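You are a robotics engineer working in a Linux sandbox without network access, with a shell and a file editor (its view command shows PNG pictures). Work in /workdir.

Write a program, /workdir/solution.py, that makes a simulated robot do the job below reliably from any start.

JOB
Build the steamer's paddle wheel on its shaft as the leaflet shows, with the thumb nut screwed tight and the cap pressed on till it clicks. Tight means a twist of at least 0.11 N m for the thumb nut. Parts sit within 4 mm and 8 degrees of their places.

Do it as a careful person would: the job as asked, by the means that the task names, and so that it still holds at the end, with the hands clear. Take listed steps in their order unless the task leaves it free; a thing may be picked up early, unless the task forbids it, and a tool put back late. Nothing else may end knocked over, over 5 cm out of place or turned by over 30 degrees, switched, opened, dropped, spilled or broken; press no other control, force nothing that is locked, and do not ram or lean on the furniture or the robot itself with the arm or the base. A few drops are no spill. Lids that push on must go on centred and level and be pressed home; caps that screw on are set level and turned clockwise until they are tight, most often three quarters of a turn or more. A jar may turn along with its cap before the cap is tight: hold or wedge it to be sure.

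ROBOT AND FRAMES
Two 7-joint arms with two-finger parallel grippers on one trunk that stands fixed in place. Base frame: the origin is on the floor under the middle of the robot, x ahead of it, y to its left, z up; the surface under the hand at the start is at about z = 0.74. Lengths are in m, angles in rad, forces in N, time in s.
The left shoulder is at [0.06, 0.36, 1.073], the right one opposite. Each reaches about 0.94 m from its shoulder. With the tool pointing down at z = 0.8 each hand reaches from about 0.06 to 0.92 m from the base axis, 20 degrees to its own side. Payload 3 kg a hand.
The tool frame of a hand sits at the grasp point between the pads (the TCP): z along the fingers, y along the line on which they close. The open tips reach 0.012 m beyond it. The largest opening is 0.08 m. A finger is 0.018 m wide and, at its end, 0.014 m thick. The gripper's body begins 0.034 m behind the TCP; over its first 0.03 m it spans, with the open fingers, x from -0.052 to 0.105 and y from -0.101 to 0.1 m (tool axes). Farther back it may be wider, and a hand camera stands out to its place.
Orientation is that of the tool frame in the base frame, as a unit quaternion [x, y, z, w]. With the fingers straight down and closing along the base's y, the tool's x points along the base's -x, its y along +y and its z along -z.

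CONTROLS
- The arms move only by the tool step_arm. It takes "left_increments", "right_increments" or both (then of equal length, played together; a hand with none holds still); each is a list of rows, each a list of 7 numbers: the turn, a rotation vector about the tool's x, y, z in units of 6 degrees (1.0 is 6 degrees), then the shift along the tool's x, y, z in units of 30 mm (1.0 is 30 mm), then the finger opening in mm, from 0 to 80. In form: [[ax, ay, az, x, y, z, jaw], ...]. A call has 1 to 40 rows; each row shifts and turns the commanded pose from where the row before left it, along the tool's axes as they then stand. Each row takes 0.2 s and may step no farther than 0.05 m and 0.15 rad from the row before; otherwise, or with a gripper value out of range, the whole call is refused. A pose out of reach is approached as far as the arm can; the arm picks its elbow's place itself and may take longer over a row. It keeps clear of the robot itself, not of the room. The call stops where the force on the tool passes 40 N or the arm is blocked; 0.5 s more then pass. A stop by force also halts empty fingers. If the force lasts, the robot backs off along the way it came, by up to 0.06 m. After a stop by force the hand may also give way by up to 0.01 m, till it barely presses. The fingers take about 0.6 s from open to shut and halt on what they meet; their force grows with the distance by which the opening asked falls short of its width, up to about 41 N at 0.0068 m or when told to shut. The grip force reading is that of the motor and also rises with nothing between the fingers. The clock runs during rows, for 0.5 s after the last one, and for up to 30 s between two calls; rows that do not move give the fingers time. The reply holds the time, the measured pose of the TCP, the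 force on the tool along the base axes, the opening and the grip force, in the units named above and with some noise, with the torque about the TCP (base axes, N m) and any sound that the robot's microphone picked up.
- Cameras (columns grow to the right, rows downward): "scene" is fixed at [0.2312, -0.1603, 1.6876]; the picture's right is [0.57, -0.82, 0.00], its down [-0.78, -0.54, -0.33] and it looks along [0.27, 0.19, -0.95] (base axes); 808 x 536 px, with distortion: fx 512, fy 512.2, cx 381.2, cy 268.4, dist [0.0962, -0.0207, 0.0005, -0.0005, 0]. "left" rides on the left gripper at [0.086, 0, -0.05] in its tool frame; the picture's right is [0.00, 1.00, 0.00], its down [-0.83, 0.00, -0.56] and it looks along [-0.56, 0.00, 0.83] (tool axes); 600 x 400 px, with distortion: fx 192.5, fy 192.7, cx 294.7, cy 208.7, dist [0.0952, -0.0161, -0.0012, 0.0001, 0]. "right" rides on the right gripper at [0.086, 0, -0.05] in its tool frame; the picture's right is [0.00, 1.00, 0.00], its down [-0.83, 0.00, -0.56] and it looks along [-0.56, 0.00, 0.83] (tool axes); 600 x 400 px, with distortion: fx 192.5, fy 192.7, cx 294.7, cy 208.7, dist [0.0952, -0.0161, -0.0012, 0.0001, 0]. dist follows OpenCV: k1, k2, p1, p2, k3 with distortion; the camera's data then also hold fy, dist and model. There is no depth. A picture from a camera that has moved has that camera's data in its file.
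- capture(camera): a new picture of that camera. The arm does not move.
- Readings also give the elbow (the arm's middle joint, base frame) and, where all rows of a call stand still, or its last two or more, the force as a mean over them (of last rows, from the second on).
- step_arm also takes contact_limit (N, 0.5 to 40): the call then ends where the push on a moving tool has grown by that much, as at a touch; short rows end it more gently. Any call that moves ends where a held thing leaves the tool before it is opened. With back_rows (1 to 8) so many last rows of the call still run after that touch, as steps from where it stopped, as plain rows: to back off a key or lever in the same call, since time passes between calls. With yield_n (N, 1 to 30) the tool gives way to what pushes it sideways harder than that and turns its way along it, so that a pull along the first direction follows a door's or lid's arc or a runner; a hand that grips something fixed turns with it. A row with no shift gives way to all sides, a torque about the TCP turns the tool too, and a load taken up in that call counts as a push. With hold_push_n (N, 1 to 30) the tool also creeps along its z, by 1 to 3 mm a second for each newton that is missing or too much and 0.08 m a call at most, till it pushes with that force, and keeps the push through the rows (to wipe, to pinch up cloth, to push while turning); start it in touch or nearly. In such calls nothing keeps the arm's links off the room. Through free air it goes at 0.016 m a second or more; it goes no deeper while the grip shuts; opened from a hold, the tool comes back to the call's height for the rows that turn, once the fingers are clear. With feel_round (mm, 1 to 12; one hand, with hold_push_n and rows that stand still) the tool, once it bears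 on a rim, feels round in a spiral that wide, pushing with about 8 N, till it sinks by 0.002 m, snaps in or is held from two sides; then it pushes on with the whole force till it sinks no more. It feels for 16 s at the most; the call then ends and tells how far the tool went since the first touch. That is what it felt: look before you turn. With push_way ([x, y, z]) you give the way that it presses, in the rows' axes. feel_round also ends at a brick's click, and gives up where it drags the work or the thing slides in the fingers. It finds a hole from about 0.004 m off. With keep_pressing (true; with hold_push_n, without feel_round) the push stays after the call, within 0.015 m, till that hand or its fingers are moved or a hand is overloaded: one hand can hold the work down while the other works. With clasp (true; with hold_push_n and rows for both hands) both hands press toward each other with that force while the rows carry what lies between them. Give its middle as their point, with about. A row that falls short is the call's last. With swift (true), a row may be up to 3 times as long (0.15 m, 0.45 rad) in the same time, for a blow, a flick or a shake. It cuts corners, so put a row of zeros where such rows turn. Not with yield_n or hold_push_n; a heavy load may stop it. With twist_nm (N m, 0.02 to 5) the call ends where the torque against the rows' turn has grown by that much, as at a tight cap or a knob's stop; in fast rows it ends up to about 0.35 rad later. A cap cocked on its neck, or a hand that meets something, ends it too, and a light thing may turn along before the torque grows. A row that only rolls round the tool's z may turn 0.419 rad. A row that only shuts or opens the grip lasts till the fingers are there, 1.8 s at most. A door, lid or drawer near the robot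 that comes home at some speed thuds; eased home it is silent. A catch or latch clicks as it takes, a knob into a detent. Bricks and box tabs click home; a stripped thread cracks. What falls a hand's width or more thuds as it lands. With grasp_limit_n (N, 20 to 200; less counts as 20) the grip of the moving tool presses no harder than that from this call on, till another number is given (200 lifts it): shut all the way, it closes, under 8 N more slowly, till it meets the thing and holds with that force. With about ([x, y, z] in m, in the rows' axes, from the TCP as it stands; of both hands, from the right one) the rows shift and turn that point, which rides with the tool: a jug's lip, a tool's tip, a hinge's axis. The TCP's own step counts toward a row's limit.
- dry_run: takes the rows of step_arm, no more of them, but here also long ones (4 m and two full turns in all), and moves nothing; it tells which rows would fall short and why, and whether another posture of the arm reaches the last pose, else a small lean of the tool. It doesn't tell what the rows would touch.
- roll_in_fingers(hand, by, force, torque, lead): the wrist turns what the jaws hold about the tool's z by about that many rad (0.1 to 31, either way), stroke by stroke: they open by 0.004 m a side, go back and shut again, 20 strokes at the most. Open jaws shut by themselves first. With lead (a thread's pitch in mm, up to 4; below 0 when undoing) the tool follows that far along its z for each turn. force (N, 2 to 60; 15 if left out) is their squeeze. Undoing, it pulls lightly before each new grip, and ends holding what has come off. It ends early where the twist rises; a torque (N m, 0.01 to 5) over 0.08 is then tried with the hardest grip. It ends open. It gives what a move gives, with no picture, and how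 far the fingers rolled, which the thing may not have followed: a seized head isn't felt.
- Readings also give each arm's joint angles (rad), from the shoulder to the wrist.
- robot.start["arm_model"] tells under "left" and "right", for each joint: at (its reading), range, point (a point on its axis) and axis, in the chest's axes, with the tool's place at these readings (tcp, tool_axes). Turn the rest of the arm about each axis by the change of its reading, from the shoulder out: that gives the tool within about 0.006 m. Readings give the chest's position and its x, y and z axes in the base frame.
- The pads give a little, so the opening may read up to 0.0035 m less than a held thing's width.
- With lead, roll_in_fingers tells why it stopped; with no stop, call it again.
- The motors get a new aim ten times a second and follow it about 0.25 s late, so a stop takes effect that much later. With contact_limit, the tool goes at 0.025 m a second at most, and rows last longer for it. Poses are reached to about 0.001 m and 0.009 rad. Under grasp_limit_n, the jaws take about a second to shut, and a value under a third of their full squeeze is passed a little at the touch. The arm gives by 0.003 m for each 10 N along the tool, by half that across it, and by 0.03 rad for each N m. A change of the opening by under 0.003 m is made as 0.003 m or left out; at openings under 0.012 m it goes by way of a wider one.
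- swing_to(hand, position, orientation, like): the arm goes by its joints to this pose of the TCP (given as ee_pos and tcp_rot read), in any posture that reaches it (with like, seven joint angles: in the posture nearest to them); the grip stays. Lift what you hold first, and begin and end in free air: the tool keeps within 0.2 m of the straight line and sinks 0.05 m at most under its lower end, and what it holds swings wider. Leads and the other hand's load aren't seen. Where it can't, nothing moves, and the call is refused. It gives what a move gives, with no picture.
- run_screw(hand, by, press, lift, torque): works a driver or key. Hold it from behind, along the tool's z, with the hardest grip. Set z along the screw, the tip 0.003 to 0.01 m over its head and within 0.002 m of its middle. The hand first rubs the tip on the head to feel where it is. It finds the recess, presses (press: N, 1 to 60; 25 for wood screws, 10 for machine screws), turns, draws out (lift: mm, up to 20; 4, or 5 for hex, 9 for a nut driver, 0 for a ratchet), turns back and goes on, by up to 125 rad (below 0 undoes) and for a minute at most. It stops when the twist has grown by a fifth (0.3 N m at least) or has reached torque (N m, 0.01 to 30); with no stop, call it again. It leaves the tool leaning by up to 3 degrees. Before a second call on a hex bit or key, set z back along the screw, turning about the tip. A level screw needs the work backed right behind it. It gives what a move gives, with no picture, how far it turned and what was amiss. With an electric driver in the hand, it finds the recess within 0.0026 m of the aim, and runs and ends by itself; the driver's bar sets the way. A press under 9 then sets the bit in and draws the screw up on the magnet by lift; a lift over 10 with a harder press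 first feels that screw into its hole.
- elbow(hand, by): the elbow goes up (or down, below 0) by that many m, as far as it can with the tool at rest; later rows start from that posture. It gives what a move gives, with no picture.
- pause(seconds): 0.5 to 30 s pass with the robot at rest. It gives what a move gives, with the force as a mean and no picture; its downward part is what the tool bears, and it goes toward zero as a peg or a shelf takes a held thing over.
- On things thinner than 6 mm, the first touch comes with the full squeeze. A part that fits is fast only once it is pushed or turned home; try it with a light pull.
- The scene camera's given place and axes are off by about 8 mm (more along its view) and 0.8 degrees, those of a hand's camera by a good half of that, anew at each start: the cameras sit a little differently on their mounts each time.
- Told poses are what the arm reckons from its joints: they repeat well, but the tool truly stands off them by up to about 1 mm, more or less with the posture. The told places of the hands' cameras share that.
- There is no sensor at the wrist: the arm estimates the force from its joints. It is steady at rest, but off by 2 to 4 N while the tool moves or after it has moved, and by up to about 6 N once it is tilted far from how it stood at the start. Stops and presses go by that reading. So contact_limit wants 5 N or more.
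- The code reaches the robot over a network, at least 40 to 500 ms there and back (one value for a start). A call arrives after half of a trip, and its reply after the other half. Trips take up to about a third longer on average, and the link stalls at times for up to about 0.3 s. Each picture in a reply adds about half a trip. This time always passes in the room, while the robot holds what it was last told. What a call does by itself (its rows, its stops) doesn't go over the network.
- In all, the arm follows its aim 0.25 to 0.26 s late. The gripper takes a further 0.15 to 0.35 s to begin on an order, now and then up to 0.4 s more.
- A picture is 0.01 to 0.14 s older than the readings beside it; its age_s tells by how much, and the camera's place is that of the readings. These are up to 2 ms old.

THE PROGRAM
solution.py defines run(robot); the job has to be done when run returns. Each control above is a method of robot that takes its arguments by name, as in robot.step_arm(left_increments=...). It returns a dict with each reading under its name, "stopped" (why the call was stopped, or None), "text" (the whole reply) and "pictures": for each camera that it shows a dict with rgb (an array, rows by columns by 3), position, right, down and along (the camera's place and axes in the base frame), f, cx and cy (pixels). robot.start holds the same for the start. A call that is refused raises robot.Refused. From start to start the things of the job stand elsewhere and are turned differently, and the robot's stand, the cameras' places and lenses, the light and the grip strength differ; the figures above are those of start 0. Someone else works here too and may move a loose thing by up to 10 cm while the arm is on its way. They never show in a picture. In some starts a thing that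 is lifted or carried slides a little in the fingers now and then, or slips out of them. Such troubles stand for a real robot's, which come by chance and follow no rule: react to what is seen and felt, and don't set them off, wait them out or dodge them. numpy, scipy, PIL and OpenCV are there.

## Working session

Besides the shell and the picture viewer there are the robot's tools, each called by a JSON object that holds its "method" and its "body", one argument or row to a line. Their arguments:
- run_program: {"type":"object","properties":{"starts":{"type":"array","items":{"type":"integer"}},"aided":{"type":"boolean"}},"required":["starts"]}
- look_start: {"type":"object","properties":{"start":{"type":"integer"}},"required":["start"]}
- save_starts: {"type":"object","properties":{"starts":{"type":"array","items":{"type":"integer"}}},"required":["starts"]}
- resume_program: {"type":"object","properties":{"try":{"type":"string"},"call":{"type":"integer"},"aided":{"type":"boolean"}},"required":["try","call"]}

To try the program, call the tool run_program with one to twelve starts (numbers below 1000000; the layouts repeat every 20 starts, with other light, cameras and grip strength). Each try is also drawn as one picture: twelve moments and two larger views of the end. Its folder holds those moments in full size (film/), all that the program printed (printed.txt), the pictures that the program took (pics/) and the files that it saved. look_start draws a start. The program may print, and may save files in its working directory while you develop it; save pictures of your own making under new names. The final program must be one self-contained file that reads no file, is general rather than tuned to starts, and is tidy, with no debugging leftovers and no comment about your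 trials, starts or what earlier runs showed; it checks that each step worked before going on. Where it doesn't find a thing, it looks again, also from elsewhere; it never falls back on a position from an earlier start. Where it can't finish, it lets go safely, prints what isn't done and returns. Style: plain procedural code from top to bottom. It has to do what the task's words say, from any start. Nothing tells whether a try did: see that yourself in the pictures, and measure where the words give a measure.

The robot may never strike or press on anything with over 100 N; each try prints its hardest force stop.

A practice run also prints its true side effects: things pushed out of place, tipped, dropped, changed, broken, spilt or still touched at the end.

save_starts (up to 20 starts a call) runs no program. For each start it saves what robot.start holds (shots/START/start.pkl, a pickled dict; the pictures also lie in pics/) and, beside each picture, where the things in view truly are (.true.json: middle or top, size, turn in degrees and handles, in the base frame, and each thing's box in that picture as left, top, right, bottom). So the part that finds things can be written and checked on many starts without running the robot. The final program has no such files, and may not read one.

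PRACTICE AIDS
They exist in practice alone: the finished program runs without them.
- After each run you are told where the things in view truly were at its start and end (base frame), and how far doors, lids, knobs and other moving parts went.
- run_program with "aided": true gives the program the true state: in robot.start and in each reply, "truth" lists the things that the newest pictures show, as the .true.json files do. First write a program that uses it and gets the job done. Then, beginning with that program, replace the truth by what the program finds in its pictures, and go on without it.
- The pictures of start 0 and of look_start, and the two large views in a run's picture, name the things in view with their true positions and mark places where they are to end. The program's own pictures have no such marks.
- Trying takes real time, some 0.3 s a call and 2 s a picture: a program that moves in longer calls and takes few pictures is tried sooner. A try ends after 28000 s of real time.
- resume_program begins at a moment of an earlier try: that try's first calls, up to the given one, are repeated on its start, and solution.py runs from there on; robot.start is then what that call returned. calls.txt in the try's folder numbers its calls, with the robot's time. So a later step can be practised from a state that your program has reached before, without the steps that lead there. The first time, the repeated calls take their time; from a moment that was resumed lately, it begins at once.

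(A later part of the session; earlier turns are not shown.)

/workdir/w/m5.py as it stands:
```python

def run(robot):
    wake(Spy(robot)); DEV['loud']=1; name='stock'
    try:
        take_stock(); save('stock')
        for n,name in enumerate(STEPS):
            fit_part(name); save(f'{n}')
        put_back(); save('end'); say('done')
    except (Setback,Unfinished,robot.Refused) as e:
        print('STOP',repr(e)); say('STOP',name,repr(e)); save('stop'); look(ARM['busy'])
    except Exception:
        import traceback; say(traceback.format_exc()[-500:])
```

{"method": "run_program", "body": {
  "starts": [2,4,7,12,16,19],
  "aided": true
}}

```text
start 2: the program ran to its end; ended at 73 s after 43 calls; force stops 0; side effects: pw rim1 is still touched; picture: runs/022_start2/film.png
truly, at the start (base frame, m): wheel shaft stand middle [0.455, -0.045, 0.827], turned -118.0 degrees; wheel rim middle [0.379, 0.13, 0.758], turned 30.0 degrees; wheel rim middle [0.569, 0.177, 0.758], turned -86.0 degrees; spacer sleeve middle [0.379, -0.166, 0.773], turned -144.0 degrees; paddle board middle [0.37, -0.214, 0.787], turned -96.0 degrees; paddle board middle [0.43, -0.22, 0.787], turned -96.0 degrees; paddle board middle [0.49, -0.227, 0.787], turned -96.0 degrees; paddle board middle [0.549, -0.233, 0.787], turned -96.0 degrees; paddle board middle [0.363, -0.286, 0.787], turned -96.0 degrees; paddle board middle [0.422, -0.292, 0.787], turned -96.0 degrees; paddle board middle [0.482, -0.298, 0.787], turned -96.0 degrees; paddle board middle [0.542, -0.305, 0.787], turned -96.0 degrees; belt pulley middle [0.345, -0.105, 0.755], turned -10.0 degrees; thrust collar middle [0.547, -0.144, 0.754], turned -123.0 degrees; thumb nut middle [0.608, -0.043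, 0.756], turned -174.0 degrees; shaft cap middle [0.426, -0.165, 0.757], turned 136.0 degrees
truly, at the end (base frame, m): wheel shaft stand middle [0.455, -0.045, 0.827], turned -118.0 degrees; wheel rim middle [0.455, -0.045, 0.945], turned -11.0 degrees; wheel rim middle [0.569, 0.177, 0.758], turned -86.0 degrees; spacer sleeve middle [0.379, -0.166, 0.773], turned -144.0 degrees; paddle board middle [0.37, -0.214, 0.787], turned -96.0 degrees; paddle board middle [0.43, -0.22, 0.787], turned -96.0 degrees; paddle board middle [0.49, -0.227, 0.787], turned -96.0 degrees; paddle board middle [0.549, -0.233, 0.787], turned -96.0 degrees; paddle board middle [0.422, -0.292, 0.787], turned -96.0 degrees; paddle board middle [0.482, -0.298, 0.787], turned -96.0 degrees; paddle board middle [0.542, -0.305, 0.787], turned -96.0 degrees; belt pulley middle [0.345, -0.105, 0.755], turned -10.0 degrees; thrust collar middle [0.547, -0.144, 0.754], turned -123.0 degrees; thumb nut middle [0.608, -0.043, 0.756], turned -174.0 degrees; shaft cap middle [0.426, -0.165, 0.757], turned 136.0 degrees; paddle wheel work board middle [0.47, -0.033, 0.751], turned -96.0 degrees
STOP rim Setback('the stand is not where it was')

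start 4: the program ran to its end; ended at 104 s after 57 calls; force stops 0; side effects: pw rim2 is still touched; picture: runs/022_start4/film.png
truly, at the start (base frame, m): wheel shaft stand middle [0.743, -0.043, 0.827], turned 11.0 degrees; wheel rim middle [0.553, 0.188, 0.758], turned -91.0 degrees; wheel rim middle [0.735, 0.171, 0.758], turned 86.0 degrees; spacer sleeve middle [0.542, -0.133, 0.773], turned -124.0 degrees; paddle board middle [0.534, -0.23, 0.787], turned -91.0 degrees; paddle board middle [0.594, -0.231, 0.787], turned -91.0 degrees; paddle board middle [0.654, -0.232, 0.787], turned -91.0 degrees; paddle board middle [0.714, -0.233, 0.787], turned -91.0 degrees; paddle board middle [0.533, -0.302, 0.787], turned -91.0 degrees; paddle board middle [0.593, -0.303, 0.787], turned -91.0 degrees; paddle board middle [0.653, -0.304, 0.787], turned -91.0 degrees; paddle board middle [0.713, -0.305, 0.787], turned -91.0 degrees; belt pulley middle [0.503, 0.063, 0.755], turned -132.0 degrees; thrust collar middle [0.641, 0.043, 0.754], turned 148.0 degrees; thumb nut middle [0.593, 0.029, 0.756], turned -74.0 degrees; shaft cap middle [0.751, -0.267, 0.757], turned -20.0 degrees
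truly, at the end (base frame, m): wheel shaft stand middle [0.714, -0.03, 0.827], turned 11.0 degrees; wheel rim middle [0.553, 0.188, 0.758], turned -91.0 degrees; wheel rim middle [0.716, -0.029, 0.945], turned 97.0 degrees; spacer sleeve middle [0.542, -0.133, 0.773], turned -124.0 degrees; paddle board middle [0.534, -0.23, 0.787], turned -91.0 degrees; paddle board middle [0.594, -0.231, 0.787], turned -91.0 degrees; paddle board middle [0.654, -0.232, 0.787], turned -91.0 degrees; paddle board middle [0.714, -0.233, 0.787], turned -91.0 degrees; paddle board middle [0.533, -0.302, 0.787], turned -91.0 degrees; paddle board middle [0.593, -0.303, 0.787], turned -91.0 degrees; paddle board middle [0.653, -0.304, 0.787], turned -91.0 degrees; paddle board middle [0.713, -0.305, 0.787], turned -91.0 degrees; belt pulley middle [0.503, 0.063, 0.755], turned -132.0 degrees; thrust collar middle [0.641, 0.043, 0.754], turned 148.0 degrees; thumb nut middle [0.593, 0.029, 0.756], turned -74.0 degrees; paddle wheel work board middle [0.618, -0.041, 0.751], turned -91.0 degrees
STOP rim Setback('the stand is not where it was')

start 7: the program ran to its end; ended at 187 s after 150 calls; force stops 0; side effects: none; picture: runs/022_start7/film.png
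truly, at the start (base frame, m): wheel shaft stand middle [0.462, 0.002, 0.827], turned 10.0 degrees; wheel rim middle [0.503, 0.247, 0.758], turned -90.0 degrees; wheel rim middle [0.647, 0.239, 0.758], turned -80.0 degrees; spacer sleeve middle [0.571, 0.068, 0.773], turned 3.0 degrees; paddle board middle [0.49, -0.171, 0.787], turned -90.0 degrees; paddle board middle [0.55, -0.171, 0.787], turned -90.0 degrees; paddle board middle [0.61, -0.171, 0.787], turned -90.0 degrees; paddle board middle [0.67, -0.171, 0.787], turned -90.0 degrees; paddle board middle [0.49, -0.243, 0.787], turned -90.0 degrees; paddle board middle [0.55, -0.243, 0.787], turned -90.0 degrees; paddle board middle [0.61, -0.243, 0.787], turned -90.0 degrees; paddle board middle [0.67, -0.243, 0.787], turned -90.0 degrees; belt pulley middle [0.557, 0.012, 0.755], turned -179.0 degrees; thrust collar middle [0.625, -0.09, 0.754], turned -134.0 degrees; thumb nut middle [0.507, -0.095, 0.756], turned 161.0 degrees; shaft cap middle [0.475, 0.153, 0.757], turned -29.0 degrees
truly, at the end (base frame, m): wheel shaft stand middle [0.462, 0.002, 0.827], turned 10.0 degrees; wheel rim middle [0.462, 0.002, 0.784], turned -80.0 degrees; wheel rim middle [0.647, 0.239, 0.758], turned -80.0 degrees; spacer sleeve middle [0.462, 0.002, 0.817], turned -11.0 degrees; paddle board middle [0.49, -0.171, 0.787], turned -90.0 degrees; paddle board middle [0.55, -0.171, 0.787], turned -90.0 degrees; paddle board middle [0.471, -0.045, 0.811], turned -80.0 degrees; paddle board middle [0.509, 0.011, 0.811], turned 10.0 degrees; paddle board middle [0.49, -0.243, 0.787], turned -90.0 degrees; paddle board middle [0.55, -0.243, 0.787], turned -90.0 degrees; paddle board middle [0.489, 0.042, 0.811], turned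 55.0 degrees; paddle board middle [0.501, -0.025, 0.811], turned -36.0 degrees; belt pulley middle [0.557, 0.012, 0.755], turned -179.0 degrees; thrust collar middle [0.625, -0.09, 0.754], turned -134.0 degrees; thumb nut middle [0.507, -0.095, 0.756], turned 161.0 degrees; shaft cap middle [0.475, 0.153, 0.757], turned -29.0 degrees
STOP paddle Setback('the paddle does not sit in its place')

start 12: the program ran to its end; ended at 496 s after 308 calls; force stops 0; side effects: pw board is still touched; picture: runs/022_start12/film.png
truly, at the start (base frame, m): wheel shaft stand middle [0.638, 0.055, 0.827], turned -90.0 degrees; wheel rim middle [0.432, 0.093, 0.758], turned -173.0 degrees; wheel rim middle [0.462, 0.27, 0.758], turned 163.0 degrees; spacer sleeve middle [0.655, -0.024, 0.773], turned -68.0 degrees; paddle board middle [0.435, -0.126, 0.787], turned -90.0 degrees; paddle board middle [0.495, -0.126, 0.787], turned -90.0 degrees; paddle board middle [0.555, -0.126, 0.787], turned -90.0 degrees; paddle board middle [0.615, -0.126, 0.787], turned -90.0 degrees; paddle board middle [0.435, -0.198, 0.787], turned -90.0 degrees; paddle board middle [0.495, -0.198, 0.787], turned -90.0 degrees; paddle board middle [0.555, -0.198, 0.787], turned -90.0 degrees; paddle board middle [0.615, -0.198, 0.787], turned -90.0 degrees; belt pulley middle [0.391, -0.024, 0.755], turned 18.0 degrees; thrust collar middle [0.4, -0.127, 0.754], turned 49.0 degrees; thumb nut middle [0.655, 0.141, 0.756], turned -77.0 degrees; shaft cap middle [0.547, -0.037, 0.757], turned -142.0 degrees
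truly, at the end (base frame, m): wheel shaft stand middle [0.633, 0.068, 0.827], turned 135.0 degrees; wheel rim middle [0.633, 0.068, 0.784], turned 44.0 degrees; wheel rim middle [0.633, 0.068, 0.85], turned 134.0 degrees; spacer sleeve middle [0.633, 0.068, 0.817], turned 125.0 degrees; paddle board middle [0.599, 0.035, 0.811], turned -136.0 degrees; paddle board middle [0.632, 0.02, 0.811], turned -91.0 degrees; paddle board middle [0.585, 0.069, 0.811], turned 179.0 degrees; paddle board middle [0.667, 0.033, 0.811], turned -46.0 degrees; paddle board middle [0.681, 0.067, 0.811], turned -1.0 degrees; paddle board middle [0.634, 0.116, 0.811], turned 89.0 degrees; paddle board middle [0.6, 0.103, 0.811], turned 134.0 degrees; belt pulley middle [0.633, 0.068, 0.865], turned 45.0 degrees; thrust collar middle [0.4, -0.127, 0.754], turned 49.0 degrees; paddle wheel work board middle [0.515, 0.064, 0.751], turned -90.0 degrees; blue club t-shirt middle [0.614, -0.465, 0.775], its own corners (two of the hem, then the upper outer ends) [[0.639, -0.524, 0.741], [0.591, -0.474, 0.741], [0.625, -0.359, 0.741], [0.653, -0.44, 0.741]], the middle of its top edge [0.636, -0.449, 0.817], 17% lying open; paddle wheel leaflet middle [0.833, 0.005, 0.873], turned -84.0 degrees
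STOP collar Setback('the fingers met something at the collar')

start 16: the program ran to its end; ended at 130 s after 91 calls; force stops 0; side effects: pw sleeve is still touched; picture: runs/022_start16/film.png
truly, at the start (base frame, m): wheel shaft stand middle [0.67, 0.075, 0.827], turned -91.0 degrees; wheel rim middle [0.589, 0.304, 0.758], turned -91.0 degrees; wheel rim middle [0.733, 0.294, 0.758], turned -81.0 degrees; spacer sleeve middle [0.595, 0.094, 0.773], turned -113.0 degrees; paddle board middle [0.573, -0.114, 0.787], turned -91.0 degrees; paddle board middle [0.633, -0.115, 0.787], turned -91.0 degrees; paddle board middle [0.693, -0.115, 0.787], turned -91.0 degrees; paddle board middle [0.753, -0.116, 0.787], turned -91.0 degrees; paddle board middle [0.572, -0.186, 0.787], turned -91.0 degrees; paddle board middle [0.632, -0.187, 0.787], turned -91.0 degrees; paddle board middle [0.692, -0.187, 0.787], turned -91.0 degrees; paddle board middle [0.752, -0.188, 0.787], turned -91.0 degrees; belt pulley middle [0.569, 0.166, 0.755], turned -11.0 degrees; thrust collar middle [0.794, 0.003, 0.754], turned -11.0 degrees; thumb nut middle [0.703, -0.004, 0.756], turned -150.0 degrees; shaft cap middle [0.795, -0.064, 0.757], turned -101.0 degrees
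truly, at the end (base frame, m): wheel shaft stand middle [0.681, 0.085, 0.827], turned -90.0 degrees; wheel rim middle [0.589, 0.304, 0.758], turned -91.0 degrees; wheel rim middle [0.681, 0.085, 0.784], turned -91.0 degrees; spacer sleeve middle [0.679, 0.089, 0.964], turned -172.0 degrees; paddle board middle [0.573, -0.114, 0.787], turned -91.0 degrees; paddle board middle [0.633, -0.115, 0.787], turned -91.0 degrees; paddle board middle [0.693, -0.115, 0.787], turned -91.0 degrees; paddle board middle [0.753, -0.116, 0.787], turned -91.0 degrees; paddle board middle [0.572, -0.186, 0.787], turned -91.0 degrees; paddle board middle [0.632, -0.187, 0.787], turned -91.0 degrees; paddle board middle [0.692, -0.187, 0.787], turned -91.0 degrees; belt pulley middle [0.569, 0.166, 0.755], turned -11.0 degrees; thrust collar middle [0.794, 0.003, 0.754], turned -11.0 degrees; thumb nut middle [0.703, -0.004, 0.756], turned -150.0 degrees; shaft cap middle [0.795, -0.064, 0.757], turned -101.0 degrees; paddle wheel work board middle [0.655, 0.075, 0.751], turned -91.0 degrees
STOP sleeve Setback('the sleeve does not go on')

start 19: the program ran to its end; ended at 179 s after 96 calls; force stops 0; side effects: none; picture: runs/022_start19/film.png
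truly, at the start (base frame, m): wheel shaft stand middle [0.619, 0.115, 0.827], turned -21.0 degrees; wheel rim middle [0.514, 0.347, 0.758], turned -92.0 degrees; wheel rim middle [0.658, 0.335, 0.758], turned -82.0 degrees; spacer sleeve middle [0.644, 0.229, 0.773], turned 148.0 degrees; paddle board middle [0.491, -0.071, 0.787], turned -92.0 degrees; paddle board middle [0.551, -0.072, 0.787], turned -92.0 degrees; paddle board middle [0.611, -0.074, 0.787], turned -92.0 degrees; paddle board middle [0.671, -0.076, 0.787], turned -92.0 degrees; paddle board middle [0.49, -0.143, 0.787], turned -92.0 degrees; paddle board middle [0.55, -0.144, 0.787], turned -92.0 degrees; paddle board middle [0.61, -0.146, 0.787], turned -92.0 degrees; paddle board middle [0.67, -0.148, 0.787], turned -92.0 degrees; belt pulley middle [0.494, 0.15, 0.755], turned -175.0 degrees; thrust collar middle [0.709, 0.182, 0.754], turned 63.0 degrees; thumb nut middle [0.573, 0.025, 0.756], turned 156.0 degrees; shaft cap middle [0.486, 0.035, 0.757], turned -125.0 degrees
truly, at the end (base frame, m): wheel shaft stand middle [0.619, 0.115, 0.827], turned -21.0 degrees; wheel rim middle [0.514, 0.347, 0.758], turned -92.0 degrees; wheel rim middle [0.619, 0.115, 0.784], turned 159.0 degrees; spacer sleeve middle [0.619, 0.116, 0.817], turned 153.0 degrees; paddle board middle [0.491, -0.071, 0.787], turned -92.0 degrees; paddle board middle [0.551, -0.072, 0.787], turned -92.0 degrees; paddle board middle [0.611, -0.074, 0.787], turned -92.0 degrees; paddle board middle [0.671, -0.076, 0.787], turned -92.0 degrees; paddle board middle [0.49, -0.143, 0.787], turned -92.0 degrees; paddle board middle [0.55, -0.144, 0.787], turned -92.0 degrees; paddle board middle [0.61, -0.146, 0.787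], turned -92.0 degrees; paddle board middle [0.604, 0.076, 0.814], turned -112.0 degrees; belt pulley middle [0.494, 0.15, 0.755], turned -175.0 degrees; thrust collar middle [0.709, 0.182, 0.754], turned 63.0 degrees; thumb nut middle [0.573, 0.025, 0.756], turned 156.0 degrees; shaft cap middle [0.486, 0.035, 0.757], turned -125.0 degrees
STOP paddle Setback('the paddle does not sit in its place')
```

```bash
cd /workdir; ls runs | tail -12; ls -la --time-style=full-iso runs/022_start*/ | grep -E "state_|log.txt|^runs" | awk '{print $6,$7,$9,$1}' | cut -c1-70 | head -90; wc -l w/p*.py w/dev.py w/m5.py
```

```text
019_start0
019_start1
019_start2
019_start3
020_start1
021_start1
022_start12
022_start16
022_start19
022_start2
022_start4
022_start7
   runs/022_start12/:
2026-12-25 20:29:07.847199718 log.txt -rw-r--r--
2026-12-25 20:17:00.730891652 state_0.pkl -rw-r--r--
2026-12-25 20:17:48.443266749 state_1.pkl -rw-r--r--
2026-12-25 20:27:39.434035672 state_10.pkl -rw-r--r--
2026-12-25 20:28:46.765948494 state_11.pkl -rw-r--r--
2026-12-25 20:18:31.982525827 state_2.pkl -rw-r--r--
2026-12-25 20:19:27.332545975 state_3.pkl -rw-r--r--
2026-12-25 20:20:27.066588855 state_4.pkl -rw-r--r--
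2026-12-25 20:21:15.635295848 state_5.pkl -rw-r--r--
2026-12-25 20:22:12.519213602 state_6.pkl -rw-r--r--
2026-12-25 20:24:10.812206442 state_7.pkl -rw-r--r--
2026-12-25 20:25:18.854458103 state_8.pkl -rw-r--r--
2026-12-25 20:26:21.039355535 state_9.pkl -rw-r--r--
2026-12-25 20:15:50.189934428 state_stock.pkl -rw-r--r--
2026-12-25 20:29:07.847199718 state_stop.pkl -rw-r--r--
   runs/022_start16/:
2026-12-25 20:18:05.956462945 log.txt -rw-r--r--
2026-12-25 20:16:59.642246980 state_0.pkl -rw-r--r--
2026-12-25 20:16:02.479753771 state_stock.pkl -rw-r--r--
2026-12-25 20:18:05.023625785 state_stop.pkl -rw-r--r--
   runs/022_start19/:
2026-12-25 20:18:44.074271695 log.txt -rw-r--r--
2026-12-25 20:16:59.448719961 state_0.pkl -rw-r--r--
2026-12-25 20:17:45.570046017 state_1.pkl -rw-r--r--
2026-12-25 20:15:50.054647566 state_stock.pkl -rw-r--r--
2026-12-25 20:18:44.074271695 state_stop.pkl -rw-r--r--
   runs/022_start2/:
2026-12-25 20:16:31.340622207 log.txt -rw-r--r--
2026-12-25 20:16:00.737749395 state_stock.pkl -rw-r--r--
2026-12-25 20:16:31.340622207 state_stop.pkl -rw-r--r--
   runs/022_start4/:
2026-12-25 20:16:46.903915438 log.txt -rw-r--r--
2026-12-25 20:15:48.080837555 state_stock.pkl -rw-r--r--
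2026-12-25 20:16:46.903915438 state_stop.pkl -rw-r--r--
   runs/022_start7/:
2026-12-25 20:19:36.626689124 log.txt -rw-r--r--
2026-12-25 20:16:09.638859299 state_0.pkl -rw-r--r--
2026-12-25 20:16:39.551101741 state_1.pkl -rw-r--r--
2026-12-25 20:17:18.824821654 state_2.pkl -rw-r--r--
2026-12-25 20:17:57.990517885 state_3.pkl -rw-r--r--
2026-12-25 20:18:42.466149719 state_4.pkl -rw-r--r--
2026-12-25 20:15:26.538759055 state_stock.pkl -rw-r--r--
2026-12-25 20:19:36.626689124 state_stop.pkl -rw-r--r--
  182 w/p1_geom.py
  240 w/p2_fit.py
  141 w/p3_move.py
   92 w/p4_plan.py
  189 w/p5_find.py
  389 w/p6_job.py
   26 w/probe_lib.py
   69 w/dev.py
   12 w/m5.py
 1340 total
```

```bash
cd /workdir/w; cat p1_geom.py p2_fit.py
```

```text
import cv2
import numpy as np
from scipy.spatial import cKDTree
from scipy.spatial.transform import Rotation

MM = 0.001
DEG = np.pi / 180


# ---------------------------------------------------------------- poses

def frame(p=(0, 0, 0), yaw=0.0):
    """An upright pose as a 4 x 4 matrix."""
    pose = np.eye(4)
    pose[:2, :2] = [[np.cos(yaw), -np.sin(yaw)], [np.sin(yaw), np.cos(yaw)]]
    pose[:3, 3] = p
    return pose


def twist(v):
    """The pose that shifts by v[:3] and turns by the rotation vector v[3:]."""
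    pose = frame(v[:3])
    pose[:3, :3] = Rotation.from_rotvec(v[3:]).as_matrix()
    return pose


def untwist(pose):
    return np.r_[pose[:3, 3], Rotation.from_matrix(pose[:3, :3]).as_rotvec()]


def inv(pose):
    return np.linalg.inv(pose)


def apply(pose, points):
    return np.asarray(points) @ pose[:3, :3].T + pose[:3, 3]


def raised(pose, height):
    return frame((0, 0, height)) @ pose


def yaw_of(pose):
    return np.arctan2(pose[1, 0], pose[0, 0])


def tilt_of(pose):
    return np.arccos(np.clip(pose[2, 2], -1, 1))


def wrap(angle, period=2 * np.pi):
    return (angle + period / 2) % period - period / 2


def unit(v):
    return v / np.maximum(np.linalg.norm(v, axis=-1, keepdims=True), 1e-12)


# ---------------------------------------------------------------- shapes of the parts (mm)

def loft(*levels, smooth=False):
    """A convex solid through counter-clockwise outlines, each at its height: its face planes and its edges."""
    rings = [np.c_[outline, np.full(len(outline), z)] * MM for outline, z in levels]
    sides = [unit(np.cross(np.roll(a, -1, 0) - a, b - a)) for a, b in zip(rings, rings[1:])]
    up = np.tile([0, 0, 1.0], (len(rings[0]), 1))
    faces = [-up] + sides + [up]
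    planes = [np.c_[side, -(side * ring).sum(1)] for side, ring in zip(sides, rings)]
    edges = []
    for ring, below, above in zip(rings, faces, faces[1:]):
        edges += [(*edge, False) for edge in zip(ring, np.roll(ring, -1, 0), above, below)]
    for a, b, side in zip(rings, rings[1:], sides):
        edges += [(*edge, smooth) for edge in zip(a, b, np.roll(side, 1, 0), side)]
    return {"planes": np.vstack(planes + [[0, 0, 1, -rings[-1][0, 2]], [0, 0, -1, rings[0][0, 2]]]), "edges": edges}


def oblong(x0, x1, y0, y1, yaw=0.0):
    return np.array([[x0, y0], [x1, y0], [x1, y1], [x0, y1]]) @ frame(yaw=yaw)[:2, :2].T


def circle(radius, count=32):
    angles = np.arange(count) * 2 * np.pi / count
    return radius * (1 + 3.3 / count ** 2) * np.c_[np.cos(angles), np.sin(angles)]


def box(x0, x1, y0, y1, z0, z1, yaw=0.0):
    return loft((oblong(x0, x1, y0, y1, yaw), z0), (oblong(x0, x1, y0, y1, yaw), z1))


def drum(radius, z0, z1, bevel=None):
    """A round solid; bevel gives the radius and height at which a chamfer on top of it ends."""
    levels = [(radius, z0), (radius, z1)] + [bevel] * bool(bevel)
    return loft(*[(circle(r), z) for r, z in levels], smooth=True)


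def mouth(outline, z):
    """The edges of a hole in a top face."""
    a = np.c_[outline, np.full(len(outline), z)] * MM
    up = np.array([0, 0, 1.0])
    return [(p, q, up, unit(np.cross(up, q - p)), False) for p, q in zip(a, np.roll(a, -1, 0))]


def shape(solids, holes=(), step=1.0):
    """A union of convex solids, with points strung along the edges that are not buried in it."""
    rows = []
    for p, q, n1, n2, smooth in [e for s in solids for e in s["edges"]] + list(holes):
        count = max(1, round(np.linalg.norm(q - p) / (step * MM)))
        for t in (np.arange(count) + 0.5) / count:
            rows.append(np.r_[p + t * (q - p), unit(q - p), n1, n2, smooth, np.linalg.norm(q - p) / count])
    rows = np.array(rows)
    model = {"planes": np.vstack([s["planes"] for s in solids]),
             "first": np.cumsum([0] + [len(s["planes"]) for s in solids[:-1]])}
    keep = np.ones(len(rows), bool)
    if len(solids) > 1:
        p, n1, n2 = rows[:, :3], rows[:, 6:9], rows[:, 9:12]
        own = np.arange(len(rows)) < len(rows) - sum(
            max(1, round(np.linalg.norm(e[1] - e[0]) / (step * MM))) for e in holes)
        cos = (n1 * n2).sum(1, keepdims=True)
        for way in (unit(n1 + n2), unit(n1 - cos * n2) - 0.3 * n2, unit(n2 - cos * n1) - 0.3 * n1):
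            depth = (p + 5e-5 * way) @ model["planes"][:, :3].T + model["planes"][:, 3]
            buried = (np.maximum.reduceat(depth, model["first"], 1) < 0).any(1)
            keep &= ~(buried & own & (rows[:, 12] == 0))
    rows = rows[keep]
    model.update(point=rows[:, :3], along=rows[:, 3:6], n1=rows[:, 6:9], n2=rows[:, 9:12],
                 smooth=rows[:, 12] > 0, span=rows[:, 13], hole=np.zeros(len(rows), bool))
    if len(solids) > 1:
        model["hole"] = ~own[keep]
    return model


def joined(pieces):
    """One shape out of several, each at its pose."""
    models = []
    for kind, pose in pieces:
        model = dict(SHAPES[kind], point=apply(pose, SHAPES[kind]["point"]), planes=SHAPES[kind]["planes"] @ inv(pose))
        model.update({key: model[key] @ pose[:3, :3].T for key in ("along", "n1", "n2")})
        model["first"] = model["first"] + sum(len(m["planes"]) for m in models)
        models.append(model)
    return {key: np.concatenate([m[key] for m in models]) for key in models[0]}


def rim_shape():
    solids = [drum(12.5, 0, 18)]
    for yaw in np.arange(8) * np.pi / 4:
        solids += [box(30, 39.8, -6.4, 6.4, 0, 6, yaw), box(56.2, 67, -6.4, 6.4, 0, 6, yaw),
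                   box(30, 67, 2.7, 6.4, 0, 6, yaw), box(30, 67, -6.4, -2.7, 0, 6, yaw),
                   box(11, 31, -2.95, 2.95, 0.6, 5.4, yaw),
                   box(57.15, 61.15, -22.5, 22.5, 0.6, 5.4, yaw + np.pi / 8),
                   box(29.45, 33.35, -9, 9, 0.6, 5.4, yaw + np.pi / 8)]
    return shape(solids, mouth(oblong(-5.1, 5.1, -5.1, 5.1), 18), 1.5)


def pad_shape():
    """A fingertip's black pad, without the edges that its rubber bumps and the finger break."""
    pad = box(-8.65, 8.65, 0, 9.35, -6.9, 8.4)
    pad["edges"] = [e for e in pad["edges"] if e[0][1] != e[1][1] or (e[0][1] > 0 and e[0][2] != e[1][2])]
    return shape([pad], step=0.5)


SQUARE = oblong(-4.85, 4.85, -4.85, 4.85)
TAB, TAB_END = oblong(-8, 8, -2.5, 2.5), oblong(-6.75, 6.75, -1.25, 1.25)
SHAPES = {
    "stand": shape([drum(45, 0, 12.3, (43.3, 14)), drum(12, 14, 26), drum(3.75, 122, 156.2, (3, 157)),
                    loft((SQUARE, 26), (SQUARE, 119.7), (0.78 * SQUARE, 122))]),
    "shaft": shape([drum(3.75, 122, 156.2, (3, 157)), loft((SQUARE, 100), (SQUARE, 119.7), (0.78 * SQUARE, 122))]),
    "rim": rim_shape(),
    "paddle": shape([box(-17, 17, -2.5, 2.5, 6, 66), loft((TAB_END, 0), (TAB, 2), (TAB, 70), (TAB_END, 72))]),
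    "sleeve": shape([drum(11, 0, 48)], mouth(circle(7.35), 48)),
    "pulley": shape([drum(22, 0, 1), drum(18, 1, 11), drum(22, 11, 12)], mouth(oblong(-5.1, 5.1, -5.1, 5.1), 12)),
    "collar": shape([drum(11, 0, 10)], mouth(circle(4.15), 10)),
    "nut": shape([drum(8.6, 0, 4.5), drum(13, 4.5, 13.2, (12.2, 14))], mouth(circle(4.15), 14)),
    "cap": shape([drum(8, 0, 11.5, (6.4, 15))]),
    "board": shape([box(-150, 150, -310, 310, -6, 0)], step=4),
    "peg": shape([drum(6, 0, 20)]),
    "rack": shape([box(-120, 120, -20, 20, 0, 8)], step=4),
    "pad": pad_shape(),
    "finger": shape([box(-9, 9, 0, 14, -8, 9), loft((oblong(-11, 11, 0, 27), -36), (oblong(-9, 9, 0, 16), 0))],
                    step=3),
    "palm": shape([box(-32, 32, -102, 102, -110, -34)], step=20),
}
RACK_PLACES = [frame((x, y, 2 * MM), np.pi / 2) for y in (-0.262, -0.19) for x in (-0.08, -0.02, 0.04, 0.1)]
FITTINGS = [("peg", frame((0.1, 0.11, 0))), ("rack", frame((0.01, -0.19, 0))), ("rack", frame((0.01, -0.262, 0)))]
SHAPES["kit"] = joined([("board", frame()), FITTINGS[0]] + [("paddle", place) for place in RACK_PLACES])


# ---------------------------------------------------------------- cameras and the fitting of shapes

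EYE = twist([0.086, 0, -0.05, 0, -0.5968, 0]) @ frame(yaw=np.pi / 2)
MOUNT = {}


def make_view(hand, picture, tool=None, gap=0.08):
    """A picture with its camera's told pose, its lens, and the pose of the tool that carries it."""
    told = frame(picture["position"])
    axes = np.array([picture["right"], picture["down"], picture["along"]], float).T
    told[:3, :3] = Rotation.from_matrix(axes).as_matrix()
    rgb = np.asarray(picture["rgb"])
    lens = np.array([[picture["f"], 0, picture["cx"]], [0, picture["fy"], picture["cy"]], [0, 0, 1.0]])
    return {"hand": hand, "told": told, "lens": lens, "dist": np.array(picture["dist"], float), "rgb": rgb,
            "smooth": cv2.GaussianBlur(rgb.astype(np.float32), (0, 0), 0.5), "tool": tool, "gap": gap,
            "slack": np.eye(4), "bias": 0.0}


def camera_of(view):
    return view["told"] @ MOUNT.get(view["hand"], np.eye(4)) @ view["slack"]


def project(view, points):
    """Pixels of points that are given in the camera's frame."""
    k1, k2, p1, p2 = view["dist"][:4]
    depth = np.maximum(points[..., 2], 1e-4)
    x, y = points[..., 0] / depth, points[..., 1] / depth
    rr = x * x + y * y
    near = np.minimum(rr, 3.5)
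    gain = 1 + k1 * near + k2 * near * near
    u = x * gain + 2 * p1 * x * y + p2 * (near + 2 * x * x)
    v = y * gain + 2 * p2 * x * y + p1 * (near + 2 * y * y)
    lens = view["lens"]
    return np.stack([lens[0, 0] * u + lens[0, 2], lens[1, 1] * v + lens[1, 2]], -1)


def pixels(view, points):
    return project(view, apply(inv(camera_of(view)), points))


def sample(image, uv):
    flat = uv.reshape(-1, 2).astype(np.float32)
    count = len(flat)
    flat = np.vstack([flat, np.zeros((-count % 1024, 2), np.float32)]).reshape(-1, 1024, 2)
    values = cv2.remap(image, flat, None, cv2.INTER_CUBIC, borderMode=cv2.BORDER_REPLICATE)
    return values.reshape(flat.shape[0] * 1024, -1)[:count].reshape(uv.shape[:-1] + (-1,))


def hidden(model, pose, eye, points, margin=-1e-4):
    """Which points the shape, grown by the margin, hides from the eye."""
    eye, points = apply(inv(pose), eye), apply(inv(pose), points)
    low, high = model["point"].min(0), model["point"].max(0)
    aside = np.linalg.norm(np.cross(unit(points - eye), (low + high) / 2 - eye), axis=1)
    near = aside < np.linalg.norm(high - low) / 2 + 2 * max(margin, 0)
    normals, offsets = model["planes"][:, :3], model["planes"][:, 3] - margin
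    at_point = (points[near] @ normals.T + offsets).astype(np.float32)
    at_eye = (normals @ eye + offsets).astype(np.float32)
    with np.errstate(divide="ignore", invalid="ignore"):
        cut = at_point / (at_point - at_eye)
    enter = np.maximum.reduceat(np.where(at_point > 0, np.where(at_eye > 0, 2, cut), 0), model["first"], 1)
    leave = np.minimum.reduceat(np.where((at_eye > 0) & (at_point <= 0), cut, 1), model["first"], 1)
    near[near] = (enter < leave).any(1)
    return near


def hand_blocks(view):
    """The fingers and the body of the camera's own hand, as things that hide others."""
    if view["tool"] is None:
        return []
    half = view["gap"] / 2
    return [(SHAPES["finger"], view["tool"] @ frame(yaw=turn) @ frame((0, half, 0))) for turn in (0, np.pi)] + [
        (SHAPES["palm"], view["tool"])]


def item(kind, pose, free=(5, 5, 0, 0, 0, 0), hand=None):
    """A part at a pose, in the base frame or in a hand's; free tells how well that is known (mm and degrees)."""
    return loosen({"kind": kind, "pose": pose.copy(), "hand": hand}, *free)


def loosen(thing, *free):
    thing["free"] = np.maximum(np.array(free, float), 1e-4) * np.repeat([MM, DEG], 3)
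    return thing


def placed(thing, view):
    if not thing["hand"]:
        return thing["pose"]
    return camera_of(view) @ inv(EYE @ MOUNT.get(view["hand"], np.eye(4))) @ thing["pose"]


def visible_edges(view, things, blocks=(), margin=1.5 * MM, apart=2.0):
    """The edge points of the things that the view shows clear of other edges."""
    camera = camera_of(view)
    eye, back = camera[:3, 3], inv(camera)
    height, width = view["rgb"].shape[:2]
    poses = [placed(t, view) for t in things]
    found = []
    for number, (thing, pose) in enumerate(zip(things, poses)):
        model = SHAPES[thing["kind"]]
        sight = unit(apply(inv(pose), eye) - model["point"])
        face1, face2 = (model["n1"] * sight).sum(1), (model["n2"] * sight).sum(1)
        outline = (face1 > 0) != (face2 > 0)
        shown = np.where(model["smooth"], outline, (face1 > 0) | (face2 > 0))
        index = np.flatnonzero(np.where(model["hole"], face1 > 0.15, shown))
        local = apply(back @ pose, model["point"][index])
        uv = project(view, local)
        inside = (local[:, 2] > 0.02) & (uv > 8).all(1) & (uv < [width - 9, height - 9]).all(1)
        index = index[inside]
        for other, other_pose in zip(things, poses):
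            if len(index):
                index = index[~hidden(SHAPES[other["kind"]], other_pose, eye, apply(pose, model["point"][index]))]
        for block, block_pose in list(blocks) + hand_blocks(view) * (thing["kind"] != "pad"):
            if len(index):
                index = index[~hidden(block, block_pose, eye, apply(pose, model["point"][index]), margin)]
        point = model["point"][index]
        uv = project(view, apply(back @ pose, point))
        run = project(view, apply(back @ pose, point + model["along"][index] * model["span"][index, None])) - uv
        found.append((np.full(len(index), number), point, uv, unit(run) @ [[0, 1], [-1, 0]],
                      np.linalg.norm(run, axis=1), (outline | model["hole"])[index]))
    owner, point, uv, normal, length, outline = (np.concatenate(c) for c in zip(*found))
    keep = np.ones(len(uv), bool)
    if apart and len(uv):
        run = normal @ [[0, -1], [1, 0]] * length[:, None]
        for these, rivals in ((outline, outline), (~outline, slice(None))):
            tree = cKDTree(np.vstack([(uv + share * run)[rivals] for share in (-1 / 3, 0, 1 / 3)]))
            for offset in np.r_[np.arange(1.0, apart + 0.01, 0.5), -np.arange(1.0, apart + 0.01, 0.5)]:
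                keep[these] &= tree.query((uv + offset * normal)[these])[0] > 0.5
    return {"owner": owner[keep], "point": point[keep], "uv": uv[keep], "normal": normal[keep],
            "length": np.minimum(length[keep], 2.5), "outline": outline[keep]}


def find_edges(view, edges, reach):
    """For each edge point the picture's edge nearby: its pixel, its contrast and its side of brightness."""
    steps = np.arange(-reach - 1, reach + 1.01, 0.5)
    normal = edges["normal"]
    line = edges["uv"][:, None] + steps[:, None] * normal[:, None]
    along = normal @ [[0, -1], [1, 0]]
    colour = sum(sample(view["smooth"], line + s * along[:, None]) for s in (-0.8, 0, 0.8)) / 3
    change = colour[:, 2:] - colour[:, :-2]
    slope = np.linalg.norm(change, axis=2)
    peak = (slope[:, 1:-1] >= slope[:, :-2]) & (slope[:, 1:-1] > slope[:, 2:])
    liking = peak * slope[:, 1:-1] * np.exp(-(steps[2:-2] / reach) ** 2)
    rows, best = np.arange(len(slope)), liking.argmax(1) + 1
    before, top, after = slope[rows, best - 1], slope[rows, best], slope[rows, best + 1]
    offset = steps[best + 1] + 0.25 * np.clip((after - before) / np.maximum(2 * top - before - after, 1e-6), -1, 1)
    contrast = top * (liking.max(1) > 0)
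    return edges["uv"] + offset[:, None] * normal, contrast, np.sign(change[rows, best].sum(1))


def fit(views, things, blocks=(), reaches=(4, 2.5, 1.5, 1.5), mount=None, slack=(0.1, 0.02)):
    """Moves the things till their edges lie on those in the pictures, by robust least squares.

    With mount (mm, degrees) the cameras' seats are adjusted too; slack is each view's own error.
    Each thing gets a "match", the share of its visible outline that the pictures bear out.
    """
    hands = sorted({v["hand"] for v in views})
    held = np.array([[bool(t["hand"])] for t in things])
    at_mount = 6 * len(things)
    at_view = at_mount + 6 * len(hands)
    scale = np.repeat([MM, DEG], 3)
    spread = np.concatenate(
        [t["free"] for t in things] + [np.repeat(mount or (1e-4, 1e-4), 3) * scale] * len(hands)
        + [np.r_[np.repeat(slack if len(views) > 1 else (1e-4, 1e-4), 3) * scale, 0.3]] * len(views))
    moved = np.concatenate([np.zeros(at_view)] + [np.r_[untwist(v["slack"]), v["bias"]] for v in views])
    for reach in reaches:
        seen = [visible_edges(v, things, blocks, margin=(mount or (1.5,))[0] * MM) for v in views]
        pairs = [(n, v, e, *find_edges(v, e, reach)) for n, (v, e) in enumerate(zip(views, seen)) if len(e["uv"])]
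        for _ in range(4):
            system, pull = np.diag(spread ** -2), -moved / spread ** 2
            good, total = np.zeros(len(things)), np.zeros(len(things))
            for number, view, edges, target, contrast, side in pairs:
                back = inv(camera_of(view))
                to_camera = np.array([back @ placed(t, view) for t in things])[edges["owner"]]
                local = np.einsum("nij,nj->ni", to_camera[:, :3, :3], edges["point"]) + to_camera[:, :3, 3]
                uv, normal = project(view, local), edges["normal"]
                rate = np.stack([((project(view, local + d) - uv) * normal).sum(1) for d in np.eye(3) * 1e-6], 1) / 1e-6
                miss = ((target - uv) * normal).sum(1) - view["bias"] * side
                weight = edges["length"] * np.clip((contrast - 2) / 8, 0, 1) / (1 + (miss / (0.25 * reach)) ** 2)
                slopes = np.zeros((len(uv), len(spread)))
                own = np.einsum("nij,ni->nj", to_camera[:, :3, :3], rate)
                columns = 6 * edges["owner"][:, None] + np.arange(6)
                slopes[np.arange(len(uv))[:, None], columns] = np.c_[own, np.cross(edges["point"], own)]
                by_camera = -np.c_[rate, np.cross(local, rate)]
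                first = at_mount + 6 * hands.index(view["hand"])
                slopes[:, first:first + 6] = by_camera
                slopes[:, at_view + 7 * number:at_view + 7 * number + 7] = np.c_[by_camera * ~held[edges["owner"]], side]
                system += slopes.T @ (slopes * weight[:, None])
                pull += slopes.T @ (weight * miss)
                outline = edges["length"] * edges["outline"]
                np.add.at(total, edges["owner"], outline)
                np.add.at(good, edges["owner"], outline * np.clip((contrast - 2) / 6, 0, 1) * (np.abs(miss) < 0.7))
            change = spread * np.linalg.solve(system * np.outer(spread, spread), pull * spread)
            moved += change
            for n, thing in enumerate(things):
                thing["pose"] = thing["pose"] @ twist(change[6 * n:6 * n + 6])
            for n, hand in enumerate(hands):
                MOUNT[hand] = MOUNT.get(hand, np.eye(4)) @ twist(change[at_mount + 6 * n:at_mount + 6 * n + 6])
            for n, view in enumerate(views):
                view["slack"] = view["slack"] @ twist(change[at_view + 7 * n:at_view + 7 * n + 6])
                view["bias"] += change[at_view + 7 * n + 6]
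    doubt = spread * np.sqrt(np.diag(np.linalg.inv(system * np.outer(spread, spread))))
    for n, thing in enumerate(things):
        thing.update(match=good[n] / max(total[n], 1), seen=total[n], doubt=doubt[6 * n:6 * n + 6])


def span(half, step):
    count = int(half / step + 0.5)
    return np.arange(-count, count + 1) * step


def search(views, thing, x=(0,), y=(0,), z=(0,), yaw=(0,), blocks=(), within=np.inf):
    """Tries a grid of shifts (mm) and turns (degrees) and leaves the thing where the pictures' edges agree most.

    Only the edges within so many mm of the thing's axis count. Returns the agreement at each turn.
    """
    shifts = np.stack(np.meshgrid(x, y, z), -1).reshape(-1, 3) * MM
    scores = np.zeros((len(yaw), len(shifts)))
    for view in views:
        gx, gy = (cv2.Sobel(view["smooth"], -1, *d, scale=0.125) for d in ((1, 0), (0, 1)))
        tensor = cv2.GaussianBlur(np.dstack([(gx * gx).sum(2), (gx * gy).sum(2), (gy * gy).sum(2)]), (0, 0), 0.8)
        for row, turn in enumerate(yaw):
            turned = dict(thing, pose=thing["pose"] @ frame(yaw=turn * DEG))
            edges = visible_edges(view, [turned], blocks, apart=0)
            pick = np.flatnonzero(np.linalg.norm(edges["point"][:, :2], axis=1) < within * MM)
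            if len(pick) < 10:
                continue
            pick = pick[np.unique(np.linspace(0, len(pick) - 1, 350).astype(int))]
            points = apply(frame(yaw=turn * DEG), edges["point"][pick]) + shifts[:, None]
            uv = project(view, apply(inv(camera_of(view)) @ placed(thing, view), points))
            xx, xy, yy = np.moveaxis(sample(tensor, uv), -1, 0)
            nx, ny = edges["normal"][pick].T
            across = np.sqrt(np.maximum(xx * nx * nx + 2 * xy * nx * ny + yy * ny * ny, 0))
            along = np.sqrt(np.maximum(xx + yy - across ** 2, 0))
            length = edges["length"][pick]
            scores[row] += ((across - along) / (across + along + 8)) @ length / length.sum()
    row, column = np.unravel_index(scores.argmax(), scores.shape)
    thing["pose"] = thing["pose"] @ frame(shifts[column], yaw[row] * DEG)
    return scores.max(1) / len(views)
```

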